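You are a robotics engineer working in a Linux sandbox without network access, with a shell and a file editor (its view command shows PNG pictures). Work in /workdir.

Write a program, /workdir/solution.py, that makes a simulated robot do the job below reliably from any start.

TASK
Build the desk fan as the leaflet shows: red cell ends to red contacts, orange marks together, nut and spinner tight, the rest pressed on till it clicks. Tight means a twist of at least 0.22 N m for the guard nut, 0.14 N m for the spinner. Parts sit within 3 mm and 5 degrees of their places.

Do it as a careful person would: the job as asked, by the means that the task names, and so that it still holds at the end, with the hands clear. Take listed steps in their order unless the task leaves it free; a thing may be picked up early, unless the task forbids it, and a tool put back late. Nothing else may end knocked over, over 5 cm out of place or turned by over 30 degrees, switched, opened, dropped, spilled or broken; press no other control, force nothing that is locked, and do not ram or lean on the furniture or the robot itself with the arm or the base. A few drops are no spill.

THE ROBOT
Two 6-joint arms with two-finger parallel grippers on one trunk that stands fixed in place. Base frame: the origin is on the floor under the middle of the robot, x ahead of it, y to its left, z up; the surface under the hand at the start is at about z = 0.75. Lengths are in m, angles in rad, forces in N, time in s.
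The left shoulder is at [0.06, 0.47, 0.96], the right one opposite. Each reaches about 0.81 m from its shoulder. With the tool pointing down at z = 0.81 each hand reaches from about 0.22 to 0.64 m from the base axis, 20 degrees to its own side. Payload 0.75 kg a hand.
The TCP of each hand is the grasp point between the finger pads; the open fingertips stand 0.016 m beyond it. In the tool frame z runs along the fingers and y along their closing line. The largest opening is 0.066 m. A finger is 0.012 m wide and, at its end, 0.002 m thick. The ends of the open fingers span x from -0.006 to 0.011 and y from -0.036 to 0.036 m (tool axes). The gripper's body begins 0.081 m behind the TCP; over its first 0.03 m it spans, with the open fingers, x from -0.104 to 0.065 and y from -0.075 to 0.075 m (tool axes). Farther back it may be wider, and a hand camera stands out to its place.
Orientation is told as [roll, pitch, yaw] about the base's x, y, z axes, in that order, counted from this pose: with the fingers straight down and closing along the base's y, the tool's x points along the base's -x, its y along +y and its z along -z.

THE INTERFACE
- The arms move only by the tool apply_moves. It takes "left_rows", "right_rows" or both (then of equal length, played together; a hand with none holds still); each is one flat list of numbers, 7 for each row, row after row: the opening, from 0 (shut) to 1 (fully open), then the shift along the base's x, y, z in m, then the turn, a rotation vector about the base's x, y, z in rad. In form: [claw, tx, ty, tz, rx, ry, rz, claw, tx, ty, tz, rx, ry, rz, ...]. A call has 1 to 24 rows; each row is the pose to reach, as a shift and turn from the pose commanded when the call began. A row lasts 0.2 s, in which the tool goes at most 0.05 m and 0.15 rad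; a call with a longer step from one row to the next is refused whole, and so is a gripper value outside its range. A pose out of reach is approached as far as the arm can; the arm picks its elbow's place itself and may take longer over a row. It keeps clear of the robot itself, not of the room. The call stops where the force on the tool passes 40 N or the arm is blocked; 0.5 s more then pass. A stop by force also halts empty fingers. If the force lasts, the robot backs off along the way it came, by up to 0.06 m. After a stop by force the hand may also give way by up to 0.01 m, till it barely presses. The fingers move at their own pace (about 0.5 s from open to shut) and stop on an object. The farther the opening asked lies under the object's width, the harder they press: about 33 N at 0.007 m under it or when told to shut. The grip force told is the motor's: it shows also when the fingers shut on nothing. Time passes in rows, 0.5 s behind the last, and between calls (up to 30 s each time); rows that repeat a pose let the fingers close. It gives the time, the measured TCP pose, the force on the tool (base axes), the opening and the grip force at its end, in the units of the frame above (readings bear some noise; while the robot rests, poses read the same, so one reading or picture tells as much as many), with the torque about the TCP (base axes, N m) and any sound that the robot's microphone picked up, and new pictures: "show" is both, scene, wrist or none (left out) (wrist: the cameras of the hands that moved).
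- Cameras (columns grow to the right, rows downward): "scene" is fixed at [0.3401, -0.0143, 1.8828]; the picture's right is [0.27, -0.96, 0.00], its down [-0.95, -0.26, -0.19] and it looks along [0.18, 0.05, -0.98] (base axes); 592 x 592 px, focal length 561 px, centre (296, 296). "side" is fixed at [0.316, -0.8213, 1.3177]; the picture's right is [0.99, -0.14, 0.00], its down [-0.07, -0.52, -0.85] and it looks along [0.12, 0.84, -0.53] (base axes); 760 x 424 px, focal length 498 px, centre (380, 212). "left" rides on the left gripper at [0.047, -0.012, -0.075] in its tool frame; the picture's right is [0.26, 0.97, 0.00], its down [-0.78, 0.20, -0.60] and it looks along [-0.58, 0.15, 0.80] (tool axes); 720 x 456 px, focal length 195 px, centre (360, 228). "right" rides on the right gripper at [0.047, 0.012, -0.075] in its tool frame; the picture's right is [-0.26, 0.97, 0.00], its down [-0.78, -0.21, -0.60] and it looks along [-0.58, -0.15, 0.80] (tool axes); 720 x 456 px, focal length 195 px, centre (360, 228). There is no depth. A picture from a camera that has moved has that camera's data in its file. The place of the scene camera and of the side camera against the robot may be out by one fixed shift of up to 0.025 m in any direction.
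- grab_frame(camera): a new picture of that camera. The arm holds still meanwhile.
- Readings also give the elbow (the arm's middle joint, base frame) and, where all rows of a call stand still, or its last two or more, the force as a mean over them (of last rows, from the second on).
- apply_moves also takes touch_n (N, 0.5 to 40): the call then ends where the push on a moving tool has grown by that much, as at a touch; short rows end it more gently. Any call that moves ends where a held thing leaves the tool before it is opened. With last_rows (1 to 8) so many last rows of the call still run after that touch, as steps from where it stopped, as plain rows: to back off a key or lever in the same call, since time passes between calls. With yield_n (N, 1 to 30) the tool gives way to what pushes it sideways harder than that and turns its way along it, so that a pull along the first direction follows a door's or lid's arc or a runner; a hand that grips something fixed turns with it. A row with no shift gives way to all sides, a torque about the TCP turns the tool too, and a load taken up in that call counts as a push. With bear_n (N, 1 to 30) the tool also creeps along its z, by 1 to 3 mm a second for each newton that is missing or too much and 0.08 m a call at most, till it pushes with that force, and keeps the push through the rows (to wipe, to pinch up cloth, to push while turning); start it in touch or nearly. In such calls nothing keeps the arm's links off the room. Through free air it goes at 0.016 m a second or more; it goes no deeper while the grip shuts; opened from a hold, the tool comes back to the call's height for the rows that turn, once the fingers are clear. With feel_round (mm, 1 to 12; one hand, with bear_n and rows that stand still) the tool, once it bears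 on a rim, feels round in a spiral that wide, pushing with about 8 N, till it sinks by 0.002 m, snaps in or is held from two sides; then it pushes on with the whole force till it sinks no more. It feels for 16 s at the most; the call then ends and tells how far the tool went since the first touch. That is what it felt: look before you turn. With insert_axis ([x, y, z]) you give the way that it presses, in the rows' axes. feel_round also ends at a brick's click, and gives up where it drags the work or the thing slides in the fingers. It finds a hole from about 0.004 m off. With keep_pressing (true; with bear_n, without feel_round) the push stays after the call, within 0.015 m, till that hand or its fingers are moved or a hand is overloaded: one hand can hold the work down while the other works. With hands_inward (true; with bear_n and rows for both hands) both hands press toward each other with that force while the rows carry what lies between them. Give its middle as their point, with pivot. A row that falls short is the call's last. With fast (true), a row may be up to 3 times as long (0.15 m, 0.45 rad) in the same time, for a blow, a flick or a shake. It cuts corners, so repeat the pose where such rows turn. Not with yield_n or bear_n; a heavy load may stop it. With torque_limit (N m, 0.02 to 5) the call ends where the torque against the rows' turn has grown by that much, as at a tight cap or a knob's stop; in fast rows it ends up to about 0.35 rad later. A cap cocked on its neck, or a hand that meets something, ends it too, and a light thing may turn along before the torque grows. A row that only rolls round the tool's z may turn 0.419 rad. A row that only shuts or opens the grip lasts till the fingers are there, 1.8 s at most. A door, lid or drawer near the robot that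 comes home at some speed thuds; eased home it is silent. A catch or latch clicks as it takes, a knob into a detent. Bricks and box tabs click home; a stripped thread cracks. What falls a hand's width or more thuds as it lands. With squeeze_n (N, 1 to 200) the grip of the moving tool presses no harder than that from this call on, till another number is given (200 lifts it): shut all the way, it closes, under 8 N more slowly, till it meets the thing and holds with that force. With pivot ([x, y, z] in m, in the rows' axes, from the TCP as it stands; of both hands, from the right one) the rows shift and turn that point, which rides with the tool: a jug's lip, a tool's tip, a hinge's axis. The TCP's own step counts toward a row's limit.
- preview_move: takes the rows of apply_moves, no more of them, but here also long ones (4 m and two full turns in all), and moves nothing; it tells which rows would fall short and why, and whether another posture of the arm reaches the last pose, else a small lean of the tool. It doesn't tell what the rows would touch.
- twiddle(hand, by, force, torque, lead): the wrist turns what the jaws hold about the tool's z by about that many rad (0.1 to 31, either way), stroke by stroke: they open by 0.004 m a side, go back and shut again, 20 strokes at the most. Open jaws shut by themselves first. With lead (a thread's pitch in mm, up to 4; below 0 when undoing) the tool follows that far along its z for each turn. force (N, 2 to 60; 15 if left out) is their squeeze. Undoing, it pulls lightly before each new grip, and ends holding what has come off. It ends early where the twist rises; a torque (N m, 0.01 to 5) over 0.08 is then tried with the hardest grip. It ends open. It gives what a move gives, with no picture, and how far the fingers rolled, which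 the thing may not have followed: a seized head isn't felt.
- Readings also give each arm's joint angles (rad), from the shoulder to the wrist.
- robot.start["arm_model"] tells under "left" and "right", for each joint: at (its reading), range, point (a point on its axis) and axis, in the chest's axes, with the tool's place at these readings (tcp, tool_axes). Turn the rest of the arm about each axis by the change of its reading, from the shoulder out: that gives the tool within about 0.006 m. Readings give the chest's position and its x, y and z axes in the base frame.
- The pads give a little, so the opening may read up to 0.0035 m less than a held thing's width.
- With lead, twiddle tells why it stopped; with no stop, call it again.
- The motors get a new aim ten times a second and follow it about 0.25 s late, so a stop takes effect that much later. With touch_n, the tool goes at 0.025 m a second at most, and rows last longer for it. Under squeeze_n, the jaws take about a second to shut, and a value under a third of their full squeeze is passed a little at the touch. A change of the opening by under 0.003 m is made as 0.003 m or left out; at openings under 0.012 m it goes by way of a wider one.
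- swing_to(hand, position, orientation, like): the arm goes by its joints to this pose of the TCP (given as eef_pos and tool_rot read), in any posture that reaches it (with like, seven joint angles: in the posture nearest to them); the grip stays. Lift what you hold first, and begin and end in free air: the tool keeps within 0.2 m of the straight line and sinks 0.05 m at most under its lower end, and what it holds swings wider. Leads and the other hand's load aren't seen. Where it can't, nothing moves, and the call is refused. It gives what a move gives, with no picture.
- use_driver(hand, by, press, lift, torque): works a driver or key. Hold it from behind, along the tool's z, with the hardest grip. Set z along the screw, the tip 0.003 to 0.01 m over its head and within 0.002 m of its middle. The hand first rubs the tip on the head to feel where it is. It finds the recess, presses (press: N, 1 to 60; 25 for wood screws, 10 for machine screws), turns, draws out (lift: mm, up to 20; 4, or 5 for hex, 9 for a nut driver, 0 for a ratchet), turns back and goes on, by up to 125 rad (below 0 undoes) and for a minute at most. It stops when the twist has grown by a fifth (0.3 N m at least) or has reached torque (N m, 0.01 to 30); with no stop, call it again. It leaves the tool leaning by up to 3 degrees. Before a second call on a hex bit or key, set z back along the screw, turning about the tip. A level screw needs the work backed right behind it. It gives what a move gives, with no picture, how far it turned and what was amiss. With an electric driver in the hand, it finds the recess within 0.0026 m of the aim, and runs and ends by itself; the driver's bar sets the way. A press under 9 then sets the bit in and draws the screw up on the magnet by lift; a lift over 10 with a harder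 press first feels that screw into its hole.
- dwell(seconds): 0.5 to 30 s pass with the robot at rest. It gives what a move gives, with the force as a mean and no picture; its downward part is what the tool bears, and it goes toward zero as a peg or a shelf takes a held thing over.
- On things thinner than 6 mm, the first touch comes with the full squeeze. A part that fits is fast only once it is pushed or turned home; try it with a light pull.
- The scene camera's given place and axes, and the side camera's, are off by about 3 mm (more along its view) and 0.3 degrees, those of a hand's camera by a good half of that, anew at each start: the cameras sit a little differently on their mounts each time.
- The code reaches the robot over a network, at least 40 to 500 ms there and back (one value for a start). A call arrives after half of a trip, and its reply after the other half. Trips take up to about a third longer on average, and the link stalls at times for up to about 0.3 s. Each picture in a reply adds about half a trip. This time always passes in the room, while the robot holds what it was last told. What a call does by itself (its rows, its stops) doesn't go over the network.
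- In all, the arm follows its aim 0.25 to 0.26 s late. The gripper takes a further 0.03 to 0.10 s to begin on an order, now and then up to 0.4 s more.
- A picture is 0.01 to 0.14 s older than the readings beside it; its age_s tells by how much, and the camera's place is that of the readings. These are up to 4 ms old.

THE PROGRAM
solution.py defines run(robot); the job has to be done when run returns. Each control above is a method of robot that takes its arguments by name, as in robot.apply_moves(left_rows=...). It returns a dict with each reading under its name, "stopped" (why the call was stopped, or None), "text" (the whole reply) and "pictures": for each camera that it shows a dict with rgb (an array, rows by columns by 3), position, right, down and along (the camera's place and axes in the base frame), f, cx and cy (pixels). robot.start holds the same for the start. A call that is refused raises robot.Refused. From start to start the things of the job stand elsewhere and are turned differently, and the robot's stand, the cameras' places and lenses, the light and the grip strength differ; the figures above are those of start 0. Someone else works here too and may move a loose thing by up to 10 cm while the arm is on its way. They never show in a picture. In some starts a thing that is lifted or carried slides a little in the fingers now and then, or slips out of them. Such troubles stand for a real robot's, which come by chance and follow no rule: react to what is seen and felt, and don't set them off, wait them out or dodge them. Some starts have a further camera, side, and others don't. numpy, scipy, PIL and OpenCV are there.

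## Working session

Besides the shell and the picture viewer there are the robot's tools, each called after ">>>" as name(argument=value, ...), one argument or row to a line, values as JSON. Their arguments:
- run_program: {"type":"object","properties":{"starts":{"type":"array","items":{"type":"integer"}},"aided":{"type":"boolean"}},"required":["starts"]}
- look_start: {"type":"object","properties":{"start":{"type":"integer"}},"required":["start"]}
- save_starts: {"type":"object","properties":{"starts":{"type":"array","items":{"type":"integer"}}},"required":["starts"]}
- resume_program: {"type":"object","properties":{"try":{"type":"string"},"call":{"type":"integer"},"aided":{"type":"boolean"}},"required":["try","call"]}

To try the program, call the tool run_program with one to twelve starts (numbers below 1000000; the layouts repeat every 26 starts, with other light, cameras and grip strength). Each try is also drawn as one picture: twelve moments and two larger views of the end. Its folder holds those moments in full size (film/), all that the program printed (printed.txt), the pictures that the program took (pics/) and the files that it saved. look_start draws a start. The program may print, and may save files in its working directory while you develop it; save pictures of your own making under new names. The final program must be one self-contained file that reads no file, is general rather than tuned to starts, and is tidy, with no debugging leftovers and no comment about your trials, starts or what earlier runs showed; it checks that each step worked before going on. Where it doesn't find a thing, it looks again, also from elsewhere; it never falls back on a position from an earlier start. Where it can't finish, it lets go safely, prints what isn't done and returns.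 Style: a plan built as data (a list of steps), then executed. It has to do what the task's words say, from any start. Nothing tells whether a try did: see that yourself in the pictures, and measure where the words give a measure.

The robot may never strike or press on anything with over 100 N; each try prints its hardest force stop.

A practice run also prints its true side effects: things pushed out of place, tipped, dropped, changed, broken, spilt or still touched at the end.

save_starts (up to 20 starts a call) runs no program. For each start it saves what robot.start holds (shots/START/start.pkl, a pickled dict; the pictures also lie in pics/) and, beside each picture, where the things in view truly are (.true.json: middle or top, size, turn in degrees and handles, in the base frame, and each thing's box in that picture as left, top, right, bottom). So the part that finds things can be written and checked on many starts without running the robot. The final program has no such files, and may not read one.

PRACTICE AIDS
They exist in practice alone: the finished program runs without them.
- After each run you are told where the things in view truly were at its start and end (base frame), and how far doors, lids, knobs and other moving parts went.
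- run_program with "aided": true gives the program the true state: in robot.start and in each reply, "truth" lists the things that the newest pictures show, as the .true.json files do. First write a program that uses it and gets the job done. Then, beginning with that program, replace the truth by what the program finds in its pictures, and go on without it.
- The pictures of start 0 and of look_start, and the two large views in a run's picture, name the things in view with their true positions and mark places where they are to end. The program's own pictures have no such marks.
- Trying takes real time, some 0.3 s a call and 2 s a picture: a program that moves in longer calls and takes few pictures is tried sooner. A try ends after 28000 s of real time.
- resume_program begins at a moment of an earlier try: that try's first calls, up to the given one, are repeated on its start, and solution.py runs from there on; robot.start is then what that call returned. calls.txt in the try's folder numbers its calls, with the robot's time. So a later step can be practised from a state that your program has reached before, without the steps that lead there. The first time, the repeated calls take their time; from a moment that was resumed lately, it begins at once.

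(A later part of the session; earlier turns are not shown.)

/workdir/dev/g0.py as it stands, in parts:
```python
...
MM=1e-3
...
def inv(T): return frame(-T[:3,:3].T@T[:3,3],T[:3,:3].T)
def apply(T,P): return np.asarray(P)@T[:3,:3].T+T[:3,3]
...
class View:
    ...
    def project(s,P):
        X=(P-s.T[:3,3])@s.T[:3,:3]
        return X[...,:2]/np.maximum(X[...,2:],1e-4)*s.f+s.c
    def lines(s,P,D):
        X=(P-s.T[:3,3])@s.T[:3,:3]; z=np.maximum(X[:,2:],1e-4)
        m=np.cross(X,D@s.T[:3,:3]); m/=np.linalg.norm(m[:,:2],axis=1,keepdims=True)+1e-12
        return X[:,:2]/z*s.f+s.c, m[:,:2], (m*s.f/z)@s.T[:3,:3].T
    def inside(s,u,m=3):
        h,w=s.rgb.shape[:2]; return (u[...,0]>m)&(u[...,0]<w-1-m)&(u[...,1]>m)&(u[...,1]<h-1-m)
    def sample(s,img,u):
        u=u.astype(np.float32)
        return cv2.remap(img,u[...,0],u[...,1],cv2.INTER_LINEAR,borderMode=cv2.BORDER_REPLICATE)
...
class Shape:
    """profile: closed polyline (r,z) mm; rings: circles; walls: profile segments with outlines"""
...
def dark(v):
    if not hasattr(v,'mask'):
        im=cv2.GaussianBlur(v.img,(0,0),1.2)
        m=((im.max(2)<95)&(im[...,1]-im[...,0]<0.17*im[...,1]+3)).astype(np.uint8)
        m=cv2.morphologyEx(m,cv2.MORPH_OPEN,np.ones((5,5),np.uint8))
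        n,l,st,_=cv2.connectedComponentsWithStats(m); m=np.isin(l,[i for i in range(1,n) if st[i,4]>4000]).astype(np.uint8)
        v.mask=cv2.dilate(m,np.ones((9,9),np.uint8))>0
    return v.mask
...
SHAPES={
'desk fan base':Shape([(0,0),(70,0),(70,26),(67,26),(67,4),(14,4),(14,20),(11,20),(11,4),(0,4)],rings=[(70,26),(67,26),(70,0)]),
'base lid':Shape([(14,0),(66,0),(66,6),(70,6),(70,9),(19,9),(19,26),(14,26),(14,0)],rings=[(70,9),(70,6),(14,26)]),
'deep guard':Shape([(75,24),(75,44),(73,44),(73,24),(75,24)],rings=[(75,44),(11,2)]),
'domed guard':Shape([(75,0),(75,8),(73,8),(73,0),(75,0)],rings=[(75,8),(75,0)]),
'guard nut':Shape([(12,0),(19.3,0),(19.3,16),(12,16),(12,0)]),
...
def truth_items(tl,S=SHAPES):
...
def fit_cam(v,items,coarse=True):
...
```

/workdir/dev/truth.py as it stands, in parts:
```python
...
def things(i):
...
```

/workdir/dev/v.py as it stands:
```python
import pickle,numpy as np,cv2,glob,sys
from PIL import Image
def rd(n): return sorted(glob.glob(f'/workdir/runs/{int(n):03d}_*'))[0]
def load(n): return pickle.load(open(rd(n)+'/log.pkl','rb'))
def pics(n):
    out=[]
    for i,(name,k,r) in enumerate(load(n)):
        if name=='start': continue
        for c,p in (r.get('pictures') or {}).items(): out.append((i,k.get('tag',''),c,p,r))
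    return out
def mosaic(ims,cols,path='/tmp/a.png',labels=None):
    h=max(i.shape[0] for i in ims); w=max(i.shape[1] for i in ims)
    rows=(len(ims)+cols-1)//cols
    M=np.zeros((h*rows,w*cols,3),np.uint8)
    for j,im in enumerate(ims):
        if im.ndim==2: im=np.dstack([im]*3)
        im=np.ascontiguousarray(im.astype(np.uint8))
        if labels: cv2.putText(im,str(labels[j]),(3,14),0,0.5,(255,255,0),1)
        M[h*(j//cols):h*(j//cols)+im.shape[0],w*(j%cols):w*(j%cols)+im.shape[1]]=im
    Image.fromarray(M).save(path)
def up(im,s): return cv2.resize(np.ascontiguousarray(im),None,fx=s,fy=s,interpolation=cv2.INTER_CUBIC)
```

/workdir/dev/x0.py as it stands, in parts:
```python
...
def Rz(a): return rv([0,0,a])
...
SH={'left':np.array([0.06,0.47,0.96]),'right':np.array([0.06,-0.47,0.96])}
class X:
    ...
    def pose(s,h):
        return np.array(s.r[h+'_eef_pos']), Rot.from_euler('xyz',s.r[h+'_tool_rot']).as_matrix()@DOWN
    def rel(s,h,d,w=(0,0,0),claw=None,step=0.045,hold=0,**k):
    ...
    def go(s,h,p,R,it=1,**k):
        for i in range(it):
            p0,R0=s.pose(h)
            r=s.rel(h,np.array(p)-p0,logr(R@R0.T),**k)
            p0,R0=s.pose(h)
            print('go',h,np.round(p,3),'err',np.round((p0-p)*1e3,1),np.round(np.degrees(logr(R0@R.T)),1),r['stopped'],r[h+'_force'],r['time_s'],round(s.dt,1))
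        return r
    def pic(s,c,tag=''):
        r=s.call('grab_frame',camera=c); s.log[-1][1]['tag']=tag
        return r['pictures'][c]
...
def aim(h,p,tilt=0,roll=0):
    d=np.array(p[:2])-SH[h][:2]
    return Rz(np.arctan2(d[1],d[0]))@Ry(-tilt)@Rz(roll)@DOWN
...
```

View /tmp/a.png

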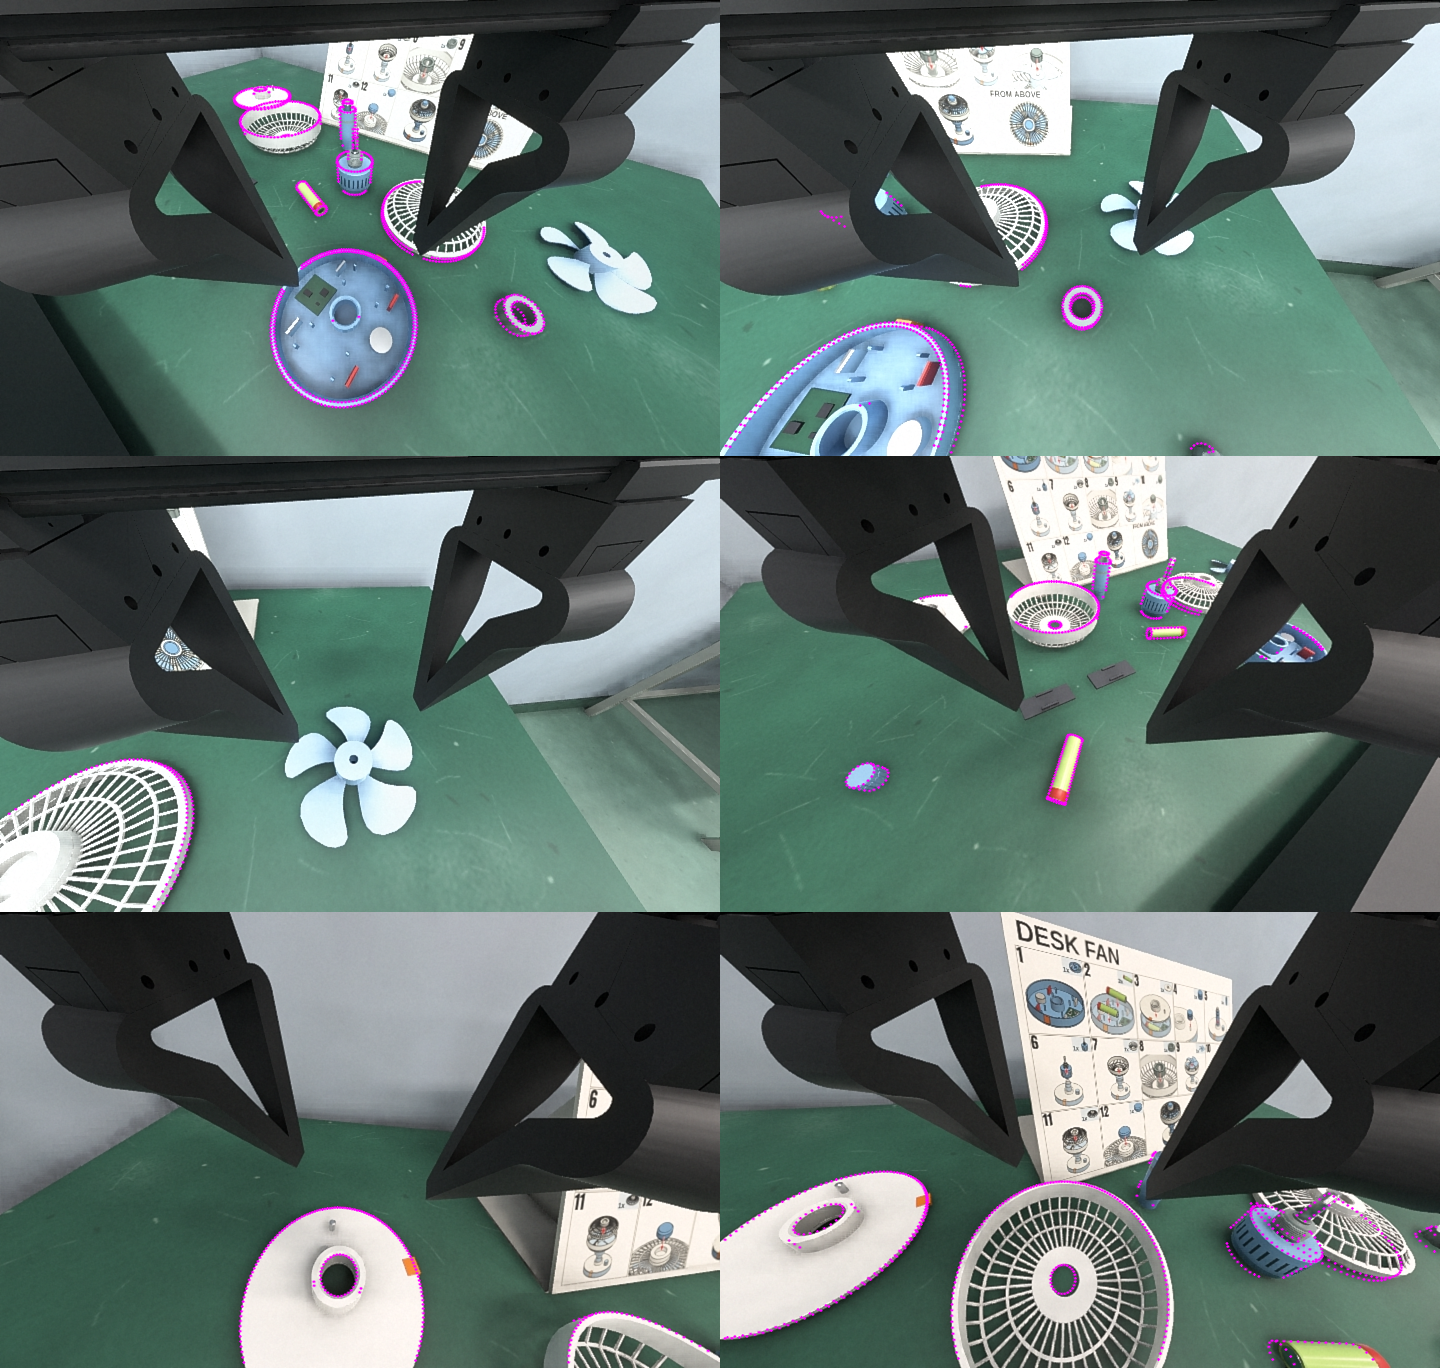

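```bash
cd /workdir; cat >> dev/x0.py <<'E'
def reachable(h,p,R,m=0.0):
    w=p-0.2*R[:,2]-SH[h]; rho=np.hypot(*w[:2]); d=np.linalg.norm(w)
    if d>0.603-m or d<0.1: return False
    a=np.arccos((0.306**2+d*d-0.09)/(2*0.306*d)); j2=np.pi/2-np.arctan2(w[2],rho)-a-0.197
    return j2<1.2
BODY=np.array([(x,y,z) for x in np.linspace(-.104,.065,8) for y in np.linspace(-.075,.075,7) for z in(-.075,-.11,-.15)]+[(x*(.01+(.016-z)*.22),s*(.034+k*(.016-z)*.42),z) for z in np.linspace(.016,-.08,8) for s in(-1,1) for k in(0,1) for x in(-1,1)])
def free(p,R,tl):
    B=BODY@R.T+p
    if B[:,2].min()<0.76: return False
    for a in tl:
        if 'leaflet' in a['name']: continue
        if ((np.linalg.norm(B[:,:2]-a['centre'][:2],axis=1)<a['size'][0]/2+0.015)&(B[:,2]<a['foot_top_z'][1]+0.012)).any(): return False
    return True
E
cat > dev/e2.py <<'E'
def main(x):
    tl=x.robot.start['truth']; W={a['name']:a for a in tl}
    first=W['desk fan base']['centre'][0]<0.4
    for h,s in(('left',1),('right',-1)):
        p=np.array([0.3,s*0.5,1.05]); x.go(h,p,aim(h,p))
    x.pic('scene'); x.pic('side')
    jobs=[('right','desk fan base'),('right','domed guard'),('right','propeller'),('right','spinner'),('left','speed wheel')] if first else [('right','column'),('right','motor pod'),('right','guard nut'),('left','base lid'),('left','deep guard'),('left','hub cap')]
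    for h,n in jobs:
        a=W[n]; c=np.array([*a['centre'][:2],0.75]); top=a['size'][2]; r=a['size'][0]/2
        V=[]
        for t,roll,up in[(0,0,.032),(0,1.5,.04),(0,2.7,.09),(0,-1.5,.032)]:
            p=c+[0,0,top+up]
            while not reachable(h,p,aim(h,c,t,roll)): t+=0.1
            V.append((p,aim(h,c,t,roll)))
        for t,az,z in[(0.1,0,.04),(0.5,0.5,.035),(0.5,-0.5,.035),(0.95,0.2,.03),(0.95,-0.2,.03)]:
            R=Rz(az)@aim(h,c,t); d=-R[:,0]*[1,1,0]; d/=np.linalg.norm(d)
            p=c-d*(r+0.03)+[0,0,z]
            while not all(free(p+[0,0,k],R,tl) for k in(0,.02,.04)): p[2]+=0.005
            if reachable(h,p,R): V.append((p,R))
        for p,R in V:
            q,R0=x.pose(h); x.rel(h,[0,0,max(0,0.90-q[2])])
            x.go(h,np.array([p[0],p[1],max(p[2],0.90)]),R); x.go(h,p+[0,0,.003],R); x.pic(h,n)
        x.rel(h,[0,0,0.12])
    if first:
        for h,s in(('left',1),('right',-1)):
            p=np.array([0.42,s*0.4,1.05]); x.go(h,p,aim(h,p))
            p=np.array([0.62,s*0.45,1.15]); x.go(h,p,aim(h,p,1.0))
            for c in(1,.75,.5,.25,0):
                x.rel(h,[0,0,0],claw=c); x.pic(h,'fingers')
            x.rel(h,[0,0,0],claw=1)
        p=np.array([0.36,-0.03,0.93]); x.go('right',p+[0,-0.2,0.05],aim('right',p)); x.go('right',p,aim('right',p))
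        q=np.array([0.31,0.075,0.93]); x.go('left',q+[0,.15,0.05],aim('left',q,0.5)); x.go('left',q,aim('left',q,0.9))
        for roll in(1.1,-0.47,-2.04):
            x.go('right',p,aim('right',p,0,roll)); x.pic('left','other')
        x.rel('right',[0,0,0],claw=0); x.pic('left','other')
E
cat dev/x0.py dev/e2.py | sed "s/^            print('go'/            if r['stopped']: print('go'/" > solution.py
```

```text
(no output)
```

>>> run_program(
  starts=[8,24],
  aided=true,
)

```text
start 8: the program ran to its end; ended at 223 s after 227 calls; force stops 0; side effects: none; picture: runs/005_start8/film.png
truly, at the start (base frame, m): desk fan base middle [0.336, -0.195, 0.763], turned 89.0 degrees; deep guard middle [0.557, 0.118, 0.772], turned -92.0 degrees; propeller middle [0.575, -0.431, 0.761], turned -83.0 degrees; battery cell middle [0.324, 0.211, 0.759], turned -44.0 degrees; battery cell middle [0.445, -0.05, 0.759], turned 69.0 degrees; base lid middle [0.658, 0.305, 0.763], turned 11.0 degrees; speed wheel middle [0.406, 0.385, 0.759], turned -45.0 degrees; column middle [0.607, -0.007, 0.793], turned 146.0 degrees; motor pod middle [0.516, -0.084, 0.8], turned 74.0 degrees; guard nut middle [0.439, -0.352, 0.758], turned -52.0 degrees; spinner middle [0.338, -0.456, 0.758], turned -143.0 degrees; domed guard middle [0.523, -0.221, 0.771], turned -93.0 degrees; hub cap middle [0.295, -0.034, 0.759], turned -97.0 degrees; cell rest middle [0.413, 0.09, 0.754], turned -90.0 degrees; cell rest middle [0.413, 0.195, 0.754], turned -90.0 degrees; desk fan leaflet middle [0.773, -0.085, 0.883], turned -84.0 degrees
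truly, at the end (base frame, m): desk fan base middle [0.336, -0.195, 0.763], turned 89.0 degrees; deep guard middle [0.557, 0.118, 0.772], turned -92.0 degrees; propeller middle [0.575, -0.431, 0.761], turned -83.0 degrees; battery cell middle [0.324, 0.211, 0.759], turned -44.0 degrees; battery cell middle [0.445, -0.05, 0.759], turned 69.0 degrees; base lid middle [0.658, 0.305, 0.763], turned 11.0 degrees; speed wheel middle [0.406, 0.385, 0.759], turned -45.0 degrees; column middle [0.607, -0.007, 0.793], turned 146.0 degrees; motor pod middle [0.516, -0.084, 0.8], turned 74.0 degrees; guard nut middle [0.439, -0.352, 0.758], turned -52.0 degrees; spinner middle [0.338, -0.456, 0.758], turned -143.0 degrees; domed guard middle [0.523, -0.221, 0.771], turned -93.0 degrees; hub cap middle [0.295, -0.034, 0.759], turned -97.0 degrees; cell rest middle [0.413, 0.09, 0.754], turned -90.0 degrees; cell rest middle [0.413, 0.195, 0.754], turned -90.0 degrees; desk fan leaflet middle [0.773, -0.085, 0.883], turned -84.0 degrees

start 24: the program ran to its end; ended at 292 s after 226 calls; force stops 0; side effects: none; picture: runs/005_start24/film.png
truly, at the start (base frame, m): desk fan base middle [0.464, -0.05, 0.763], turned -90.0 degrees; deep guard middle [0.545, 0.115, 0.772], turned -90.0 degrees; propeller middle [0.636, -0.406, 0.761], turned 97.0 degrees; battery cell middle [0.289, 0.067, 0.759], turned -170.0 degrees; battery cell middle [0.328, -0.128, 0.759], turned -40.0 degrees; base lid middle [0.553, 0.359, 0.763], turned 19.0 degrees; speed wheel middle [0.291, 0.345, 0.759], turned 29.0 degrees; column middle [0.424, -0.418, 0.793], turned -81.0 degrees; motor pod middle [0.378, -0.238, 0.8], turned 15.0 degrees; guard nut middle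 [0.479, -0.331, 0.758], turned 93.0 degrees; spinner middle [0.471, -0.515, 0.758], turned 168.0 degrees; domed guard middle [0.597, -0.225, 0.771], turned -85.0 degrees; hub cap middle [0.478, 0.227, 0.759], turned 143.0 degrees; cell rest middle [0.413, 0.195, 0.754], turned -90.0 degrees; cell rest middle [0.413, 0.09, 0.754], turned -90.0 degrees
truly, at the end (base frame, m): desk fan base middle [0.464, -0.05, 0.763], turned -90.0 degrees; deep guard middle [0.545, 0.115, 0.772], turned -90.0 degrees; propeller middle [0.636, -0.406, 0.761], turned 97.0 degrees; battery cell middle [0.289, 0.067, 0.759], turned -170.0 degrees; battery cell middle [0.328, -0.128, 0.759], turned -40.0 degrees; base lid middle [0.553, 0.359, 0.763], turned 19.0 degrees; speed wheel middle [0.291, 0.345, 0.759], turned 29.0 degrees; column middle [0.424, -0.418, 0.793], turned -81.0 degrees; motor pod middle [0.378, -0.238, 0.8], turned 15.0 degrees; guard nut middle [0.479, -0.331, 0.758], turned 93.0 degrees; spinner middle [0.471, -0.515, 0.758], turned 168.0 degrees; domed guard middle [0.597, -0.225, 0.771], turned -85.0 degrees; hub cap middle [0.478, 0.227, 0.759], turned 143.0 degrees; cell rest middle [0.413, 0.195, 0.754], turned -90.0 degrees; cell rest middle [0.413, 0.09, 0.754], turned -90.0 degrees
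```

```bash
cd /workdir/dev; sed -i "s|^def rd(n).*|def rd(n): return sorted(glob.glob(f'/workdir/runs/{int(n):03d}_*' if not isinstance(n,tuple) else f'/workdir/runs/{n[0]:03d}_*start{n[1]}'))[0]|" v.py; python3 -c "
from v import *
P=pics((5,8))
print([(j,p[1]) for j,p in enumerate(P)])
F=[p[3]['rgb'][::-1,::-1] for p in P if p[1] in('fingers','other')]
mosaic([F[i] for i in (0,2,4,5,10,11,12,13)],2)
P=pics((5,24))
print([(j,p[1]) for j,p in enumerate(P)])
"
```

```text
[(0, ''), (1, ''), (2, 'desk fan base'), (3, 'desk fan base'), (4, 'desk fan base'), (5, 'desk fan base'), (6, 'desk fan base'), (7, 'desk fan base'), (8, 'desk fan base'), (9, 'desk fan base'), (10, 'desk fan base'), (11, 'domed guard'), (12, 'domed guard'), (13, 'domed guard'), (14, 'domed guard'), (15, 'domed guard'), (16, 'domed guard'), (17, 'domed guard'), (18, 'domed guard'), (19, 'domed guard'), (20, 'propeller'), (21, 'propeller'), (22, 'propeller'), (23, 'propeller'), (24, 'propeller'), (25, 'propeller'), (26, 'propeller'), (27, 'propeller'), (28, 'propeller'), (29, 'spinner'), (30, 'spinner'), (31, 'spinner'), (32, 'spinner'), (33, 'spinner'), (34, 'spinner'), (35, 'spinner'), (36, 'spinner'), (37, 'spinner'), (38, 'speed wheel'), (39, 'speed wheel'), (40, 'speed wheel'), (41, 'speed wheel'), (42, 'speed wheel'), (43, 'speed wheel'), (44, 'speed wheel'), (45, 'speed wheel'), (46, 'speed wheel'), (47, 'fingers'), (48, 'fingers'), (49, 'fingers'), (50, 'fingers'), (51, 'fingers'), (52, 'fingers'), (53, 'fingers'), (54, 'fingers'), (55, 'fingers'), (56, 'fingers'), (57, 'other'), (58, 'other'), (59, 'other'), (60, 'other')]
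[(0, ''), (1, ''), (2, 'column'), (3, 'column'), (4, 'column'), (5, 'column'), (6, 'column'), (7, 'column'), (8, 'column'), (9, 'column'), (10, 'column'), (11, 'motor pod'), (12, 'motor pod'), (13, 'motor pod'), (14, 'motor pod'), (15, 'motor pod'), (16, 'motor pod'), (17, 'motor pod'), (18, 'motor pod'), (19, 'motor pod'), (20, 'guard nut'), (21, 'guard nut'), (22, 'guard nut'), (23, 'guard nut'), (24, 'guard nut'), (25, 'guard nut'), (26, 'guard nut'), (27, 'guard nut'), (28, 'guard nut'), (29, 'base lid'), (30, 'base lid'), (31, 'base lid'), (32, 'base lid'), (33, 'base lid'), (34, 'base lid'), (35, 'base lid'), (36, 'base lid'), (37, 'base lid'), (38, 'deep guard'), (39, 'deep guard'), (40, 'deep guard'), (41, 'deep guard'), (42, 'deep guard'), (43, 'deep guard'), (44, 'deep guard'), (45, 'deep guard'), (46, 'deep guard'), (47, 'hub cap'), (48, 'hub cap'), (49, 'hub cap'), (50, 'hub cap'), (51, 'hub cap'), (52, 'hub cap'), (53, 'hub cap'), (54, 'hub cap'), (55, 'hub cap')]
```

View /tmp/a.png

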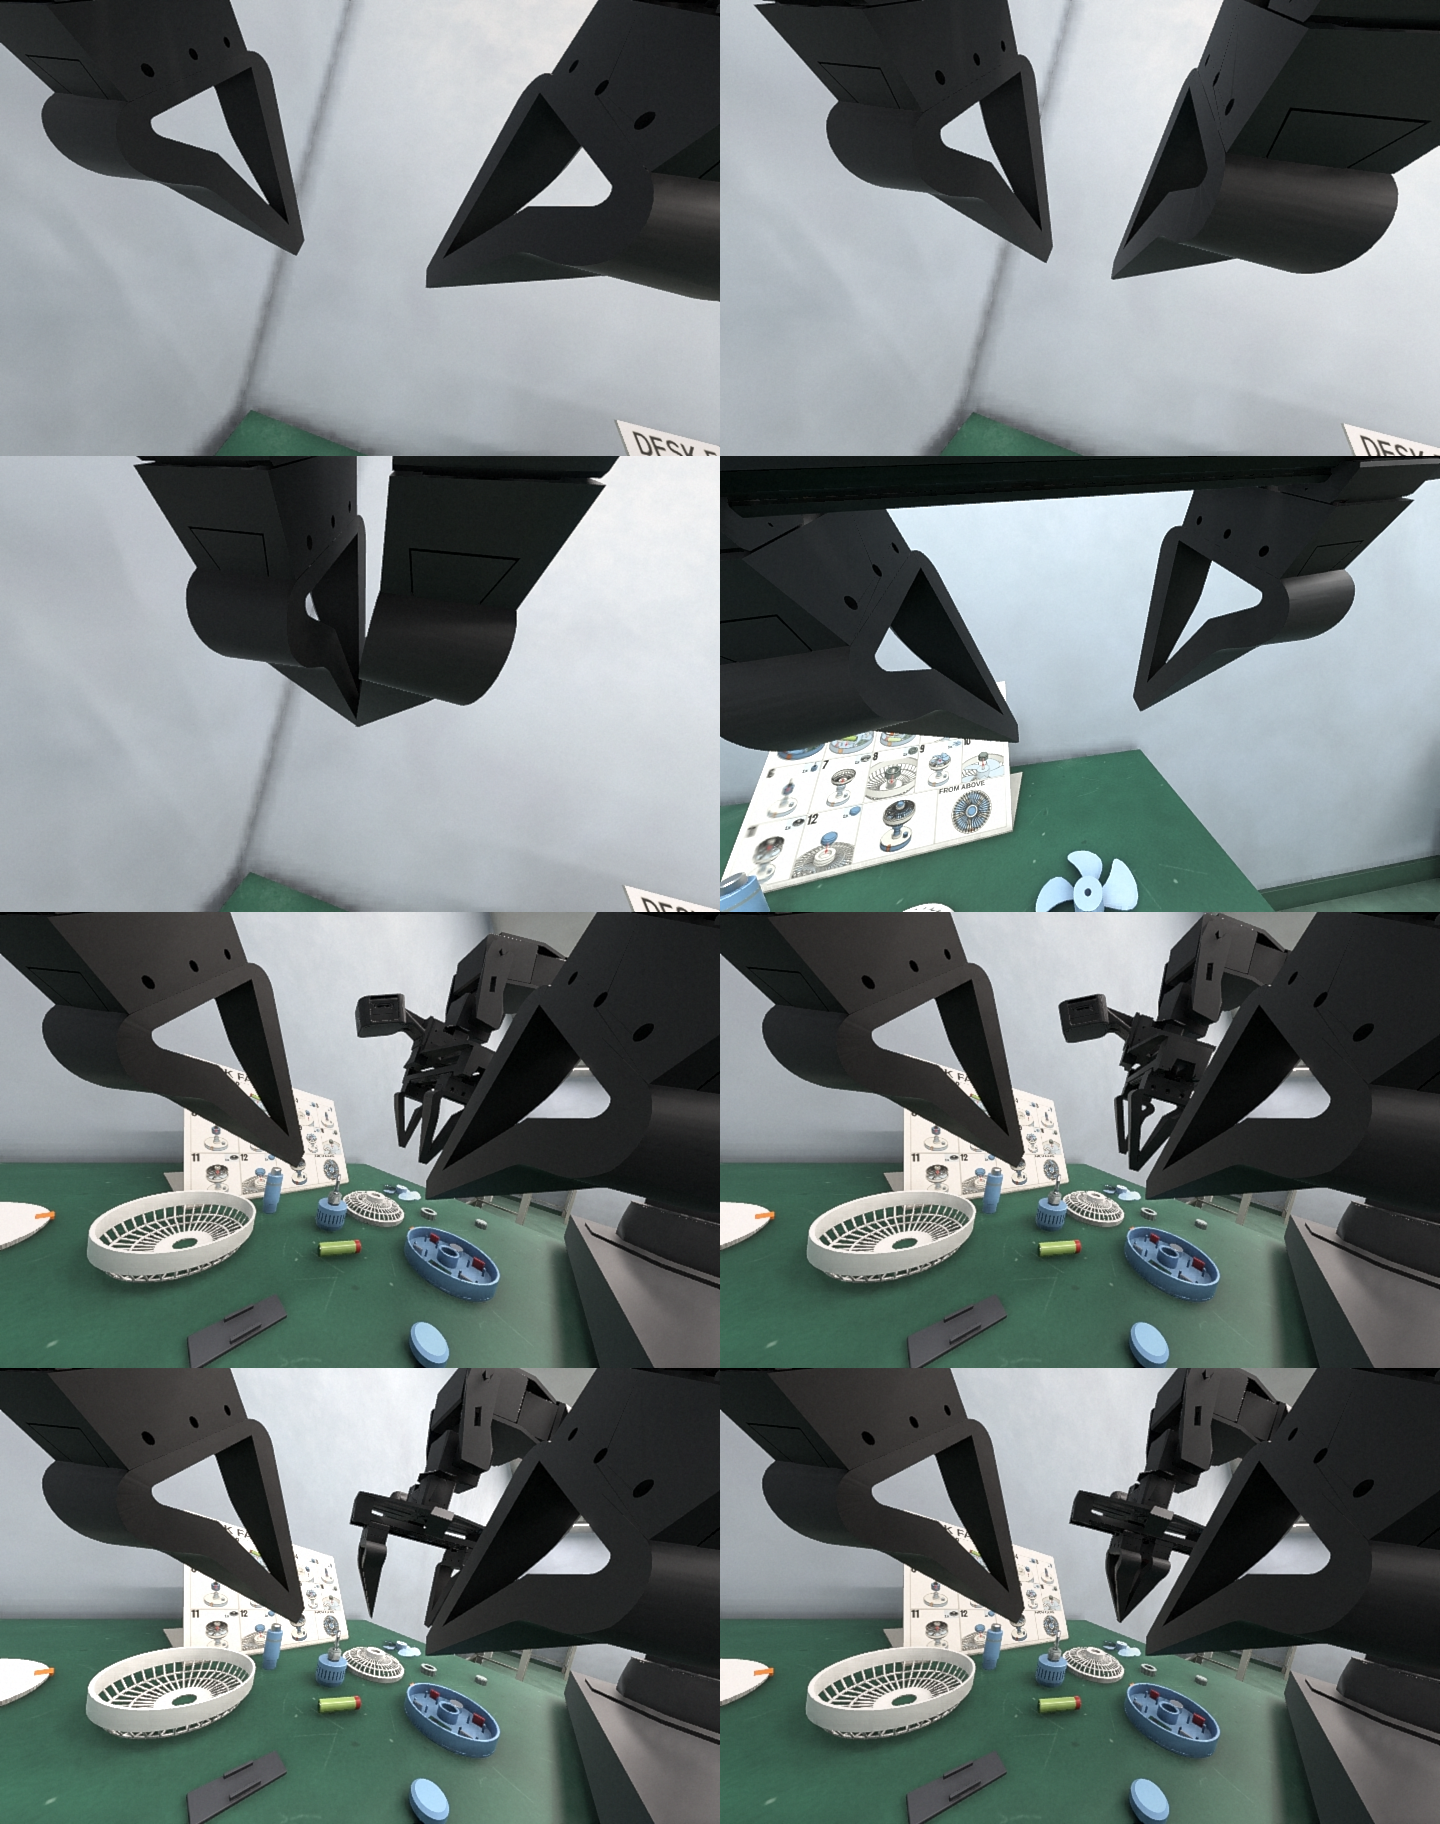

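```bash
cd /workdir/dev; cat > t2.py <<'E'
from v import *; from g0 import *; from truth import things
ims=[]
for st,js in((8,[9,18,27,36,45]),(24,[9,18,27,36,45,54,52])):
    P=pics((5,st)); W={a['name']:a for a in things(st)}
    for j in js:
        v=View(P[j][3]); a=W[P[j][1]]; c=np.array(a['centre']); r=a['size'][0]/2
        an=np.linspace(0,6.3,30); Q=np.vstack([np.c_[c[0]+r*np.cos(an),c[1]+r*np.sin(an),0*an+z] for z in a['foot_top_z']])
        u=v.project(Q); m=(u.max(0)+u.min(0))/2; s=(u.max(0)-u.min(0)).max()*1.15+20
        k=460/s; M=np.array([[-k,0,230+k*m[0]],[0,-k,200+k*m[1]]])
        ims.append(cv2.warpAffine(v.rgb,M,(460,400),flags=cv2.INTER_CUBIC))
mosaic(ims,4)
E
python3 t2.py
```

```text
(no output)
```

View /tmp/a.png

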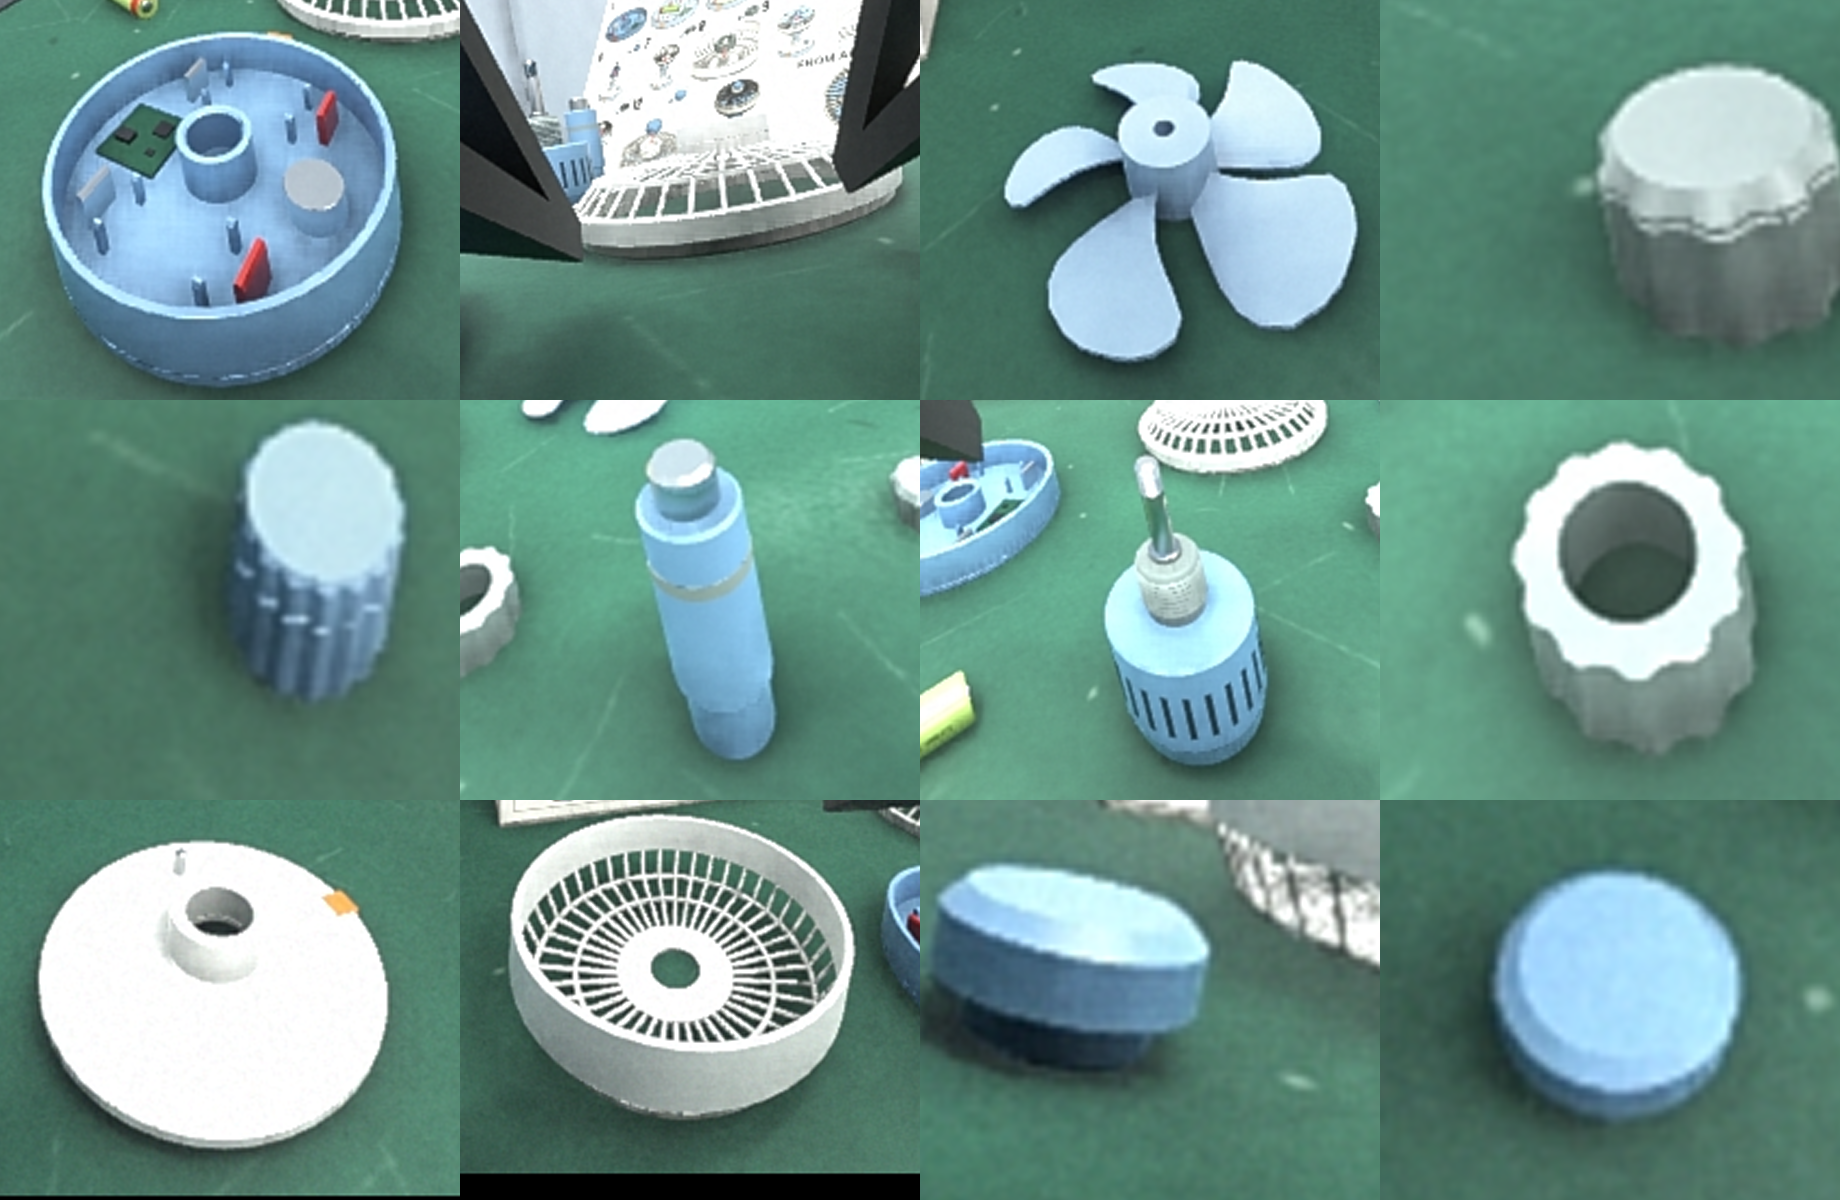

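```bash
cd /workdir/dev; cat > t3.py <<'E'
from v import *; from g0 import *; from truth import things
import g0
S=SHAPES
S['domed guard']=Shape([(72,0),(72,6),(75,6),(75,12),(70,12),(70,0),(72,0)],rings=[(75,6),(75,12),(17,42),(10,42)])
S['propeller']=Shape([(3,0),(14,0),(14,23),(3,23),(3,0)],rings=[(14,23),(3,23)],walls=[])
S['base lid']=Shape([(12,0),(66,0),(66,6),(70,6),(70,10),(17,10),(17,26),(12,26),(12,0)],rings=[(70,10),(70,6),(12,26)],walls=[])
S['column']=Shape([(0,0),(11,0),(11,20),(14,20),(14,74),(8,74),(8,86),(0,86)],rings=[(14,74),(8,86),(11,0)])
np.set_printoptions(precision=1,suppress=True,linewidth=200)
out=[]
for run in (4,(5,8),(5,24)):
    st=8 if run==4 else run[1]
    P=pics(run); L=load(run); TI=truth_items(things(st)); items=[(S[n],T) for n,T in TI]
    for j,(i,tag,c,p,r) in enumerate(P):
        if c in('scene','side') or tag=='fingers': continue
        v=View(p); q=fit_cam(v,items); rr=L[i-1][2]
        tcp=np.array(rr[c+'_eef_pos']); E=v.T@inv(v.T0)
        out.append(dict(st=st,tag=tag,hand=c,pic=p,T=v.T,r={k:x for k,x in rr.items() if k.startswith(c)}))
pickle.dump(out,open('views.pkl','wb'))
E
time python3 t3.py
cat > rz.py <<'E'
from v import *; from g0 import *; from truth import things
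V=pickle.load(open('views.pkl','rb'))
def rzmap(name,rmax,zmax,res=0.5,poses=None):
    r=np.arange(1,rmax,res)*MM; z=np.arange(-3,zmax,res)*MM; a=np.linspace(0,2*np.pi,72,endpoint=False)
    S=0
    for d in V:
        if d['tag']!=name: continue
        v=View(d['pic']); v.T=d['T']; T=dict(poses[d['st']] if poses else truth_items(things(d['st'])))[name]
        gx=cv2.Sobel(v.img,cv2.CV_32F,1,0)/8; gy=cv2.Sobel(v.img,cv2.CV_32F,0,1)/8
        xx,yy,xy=(gx*gx).sum(2),(gy*gy).sum(2),(gx*gy).sum(2)
        F=np.dstack([xx-yy,2*xy])/(cv2.dilate(xx+yy,np.ones((3,3)))+30)[...,None]*~dark(v)[...,None]
        M=[]
        for zz in z:
            P=np.stack([np.outer(r,np.cos(a)),np.outer(r,np.sin(a)),np.full((len(r),72),zz)],-1).reshape(-1,3)
            D=np.tile(np.c_[-np.sin(a),np.cos(a),0*a],(len(r),1))
            u,n,g=v.lines(apply(T,P),D@T[:3,:3].T); w=np.c_[n[:,0]**2-n[:,1]**2,2*n[:,0]*n[:,1]]*v.inside(u)[:,None]
            M.append((v.sample(F,u.reshape(len(r),72,2))*w.reshape(len(r),72,2)).sum((1,2)))
        S=S+np.array(M)
    return r,z,S
if __name__=='__main__':
    from scipy.ndimage import maximum_filter
    import os
    poses=pickle.load(open('poses.pkl','rb')) if os.path.exists('poses.pkl') else None
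    ims=[];lb=[]
    for n,rm,zm in[('desk fan base',78,48),('base lid',78,48),('deep guard',78,48),('domed guard',78,48),('propeller',26,30),('guard nut',26,30),('spinner',26,30),('speed wheel',26,30),('hub cap',26,30),('column',30,105),('motor pod',30,105)]:
        r,z,S=rzmap(n,rm,zm,poses=poses)
        pk=np.argwhere((S==maximum_filter(S,5))&(S>0.2*S.max())); pk=sorted(pk,key=lambda q:-S[q[0],q[1]])[:14]
        print(n,[(float(round(r[j]*1e3,1)),float(round(z[i]*1e3,1)),int(S[i,j])) for i,j in pk])
        im=cv2.resize(np.clip(S/S.max()*255,0,255)[::-1].astype(np.uint8),None,fx=2,fy=2); ims.append(im); lb.append(n)
    mosaic(ims,6,labels=lb)
E
time python3 rz.py
```

```text
desk fan base [(12.0, 23.5, 454), (70.0, 26.5, 432), (16.0, 24.0, 401), (67.0, 25.0, 397), (67.0, 5.5, 258), (70.5, 23.5, 255), (16.0, 5.5, 240), (70.0, 2.5, 211), (63.0, 21.0, 183), (65.0, 19.0, 182), (14.5, 15.5, 178), (16.0, 12.0, 176), (73.0, 2.0, 175), (71.0, 18.0, 171)]
base lid [(70.0, 10.0, 434), (14.0, 24.5, 432), (21.0, 26.5, 181), (13.0, 12.5, 171), (14.5, 7.0, 163), (21.0, 10.5, 161), (16.5, 27.5, 159), (23.5, 12.5, 139), (25.0, 15.0, 134), (19.0, 14.5, 124), (24.5, 20.0, 123), (10.5, 4.5, 115), (25.5, 25.5, 113), (21.5, 17.0, 107)]
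deep guard [(75.0, 44.0, 370), (72.5, 42.0, 216), (12.0, 2.5, 202), (66.5, 9.0, 195), (69.0, 46.5, 185), (64.5, 7.0, 160), (7.0, 6.5, 157), (3.0, 7.5, 153), (74.0, 21.0, 151), (72.5, 21.5, 147), (1.0, 9.0, 123), (28.0, 3.0, 120), (8.5, -1.0, 109), (3.5, 4.5, 109)]
domed guard [(75.0, 13.0, 316), (12.0, 39.5, 304), (22.0, 40.5, 248), (7.0, 35.5, 230), (62.0, 23.5, 209), (11.5, 33.5, 202), (59.5, 24.5, 201), (60.0, 22.0, 195), (6.5, 41.5, 192), (6.0, 38.5, 188), (76.0, 6.5, 185), (69.0, 13.5, 176), (43.0, 26.0, 174), (10.0, 44.0, 170)]
real	0m50.158s
user	0m49.061s
sys	0m3.682s
Traceback (most recent call last):
  File "/workdir/dev/rz.py", line 26, in <module>
    r,z,S=rzmap(n,rm,zm,poses=poses)
          ~~~~~^^^^^^^^^^^^^^^^^^^^^
  File "/workdir/dev/rz.py", line 8, in rzmap
    v=View(d['pic']); v.T=d['T']; T=dict(poses[d['st']] if poses else truth_items(things(d['st'])))[name]
                                    ~~~~~~~~~~~~~~~~~~~~~~~~~~~~~~~~~~~~~~~~~~~~~~~~~~~~~~~~~~~~~~~^^^^^^
KeyError: 'propeller'

real	0m4.855s
user	0m4.978s
sys	0m0.104s
```

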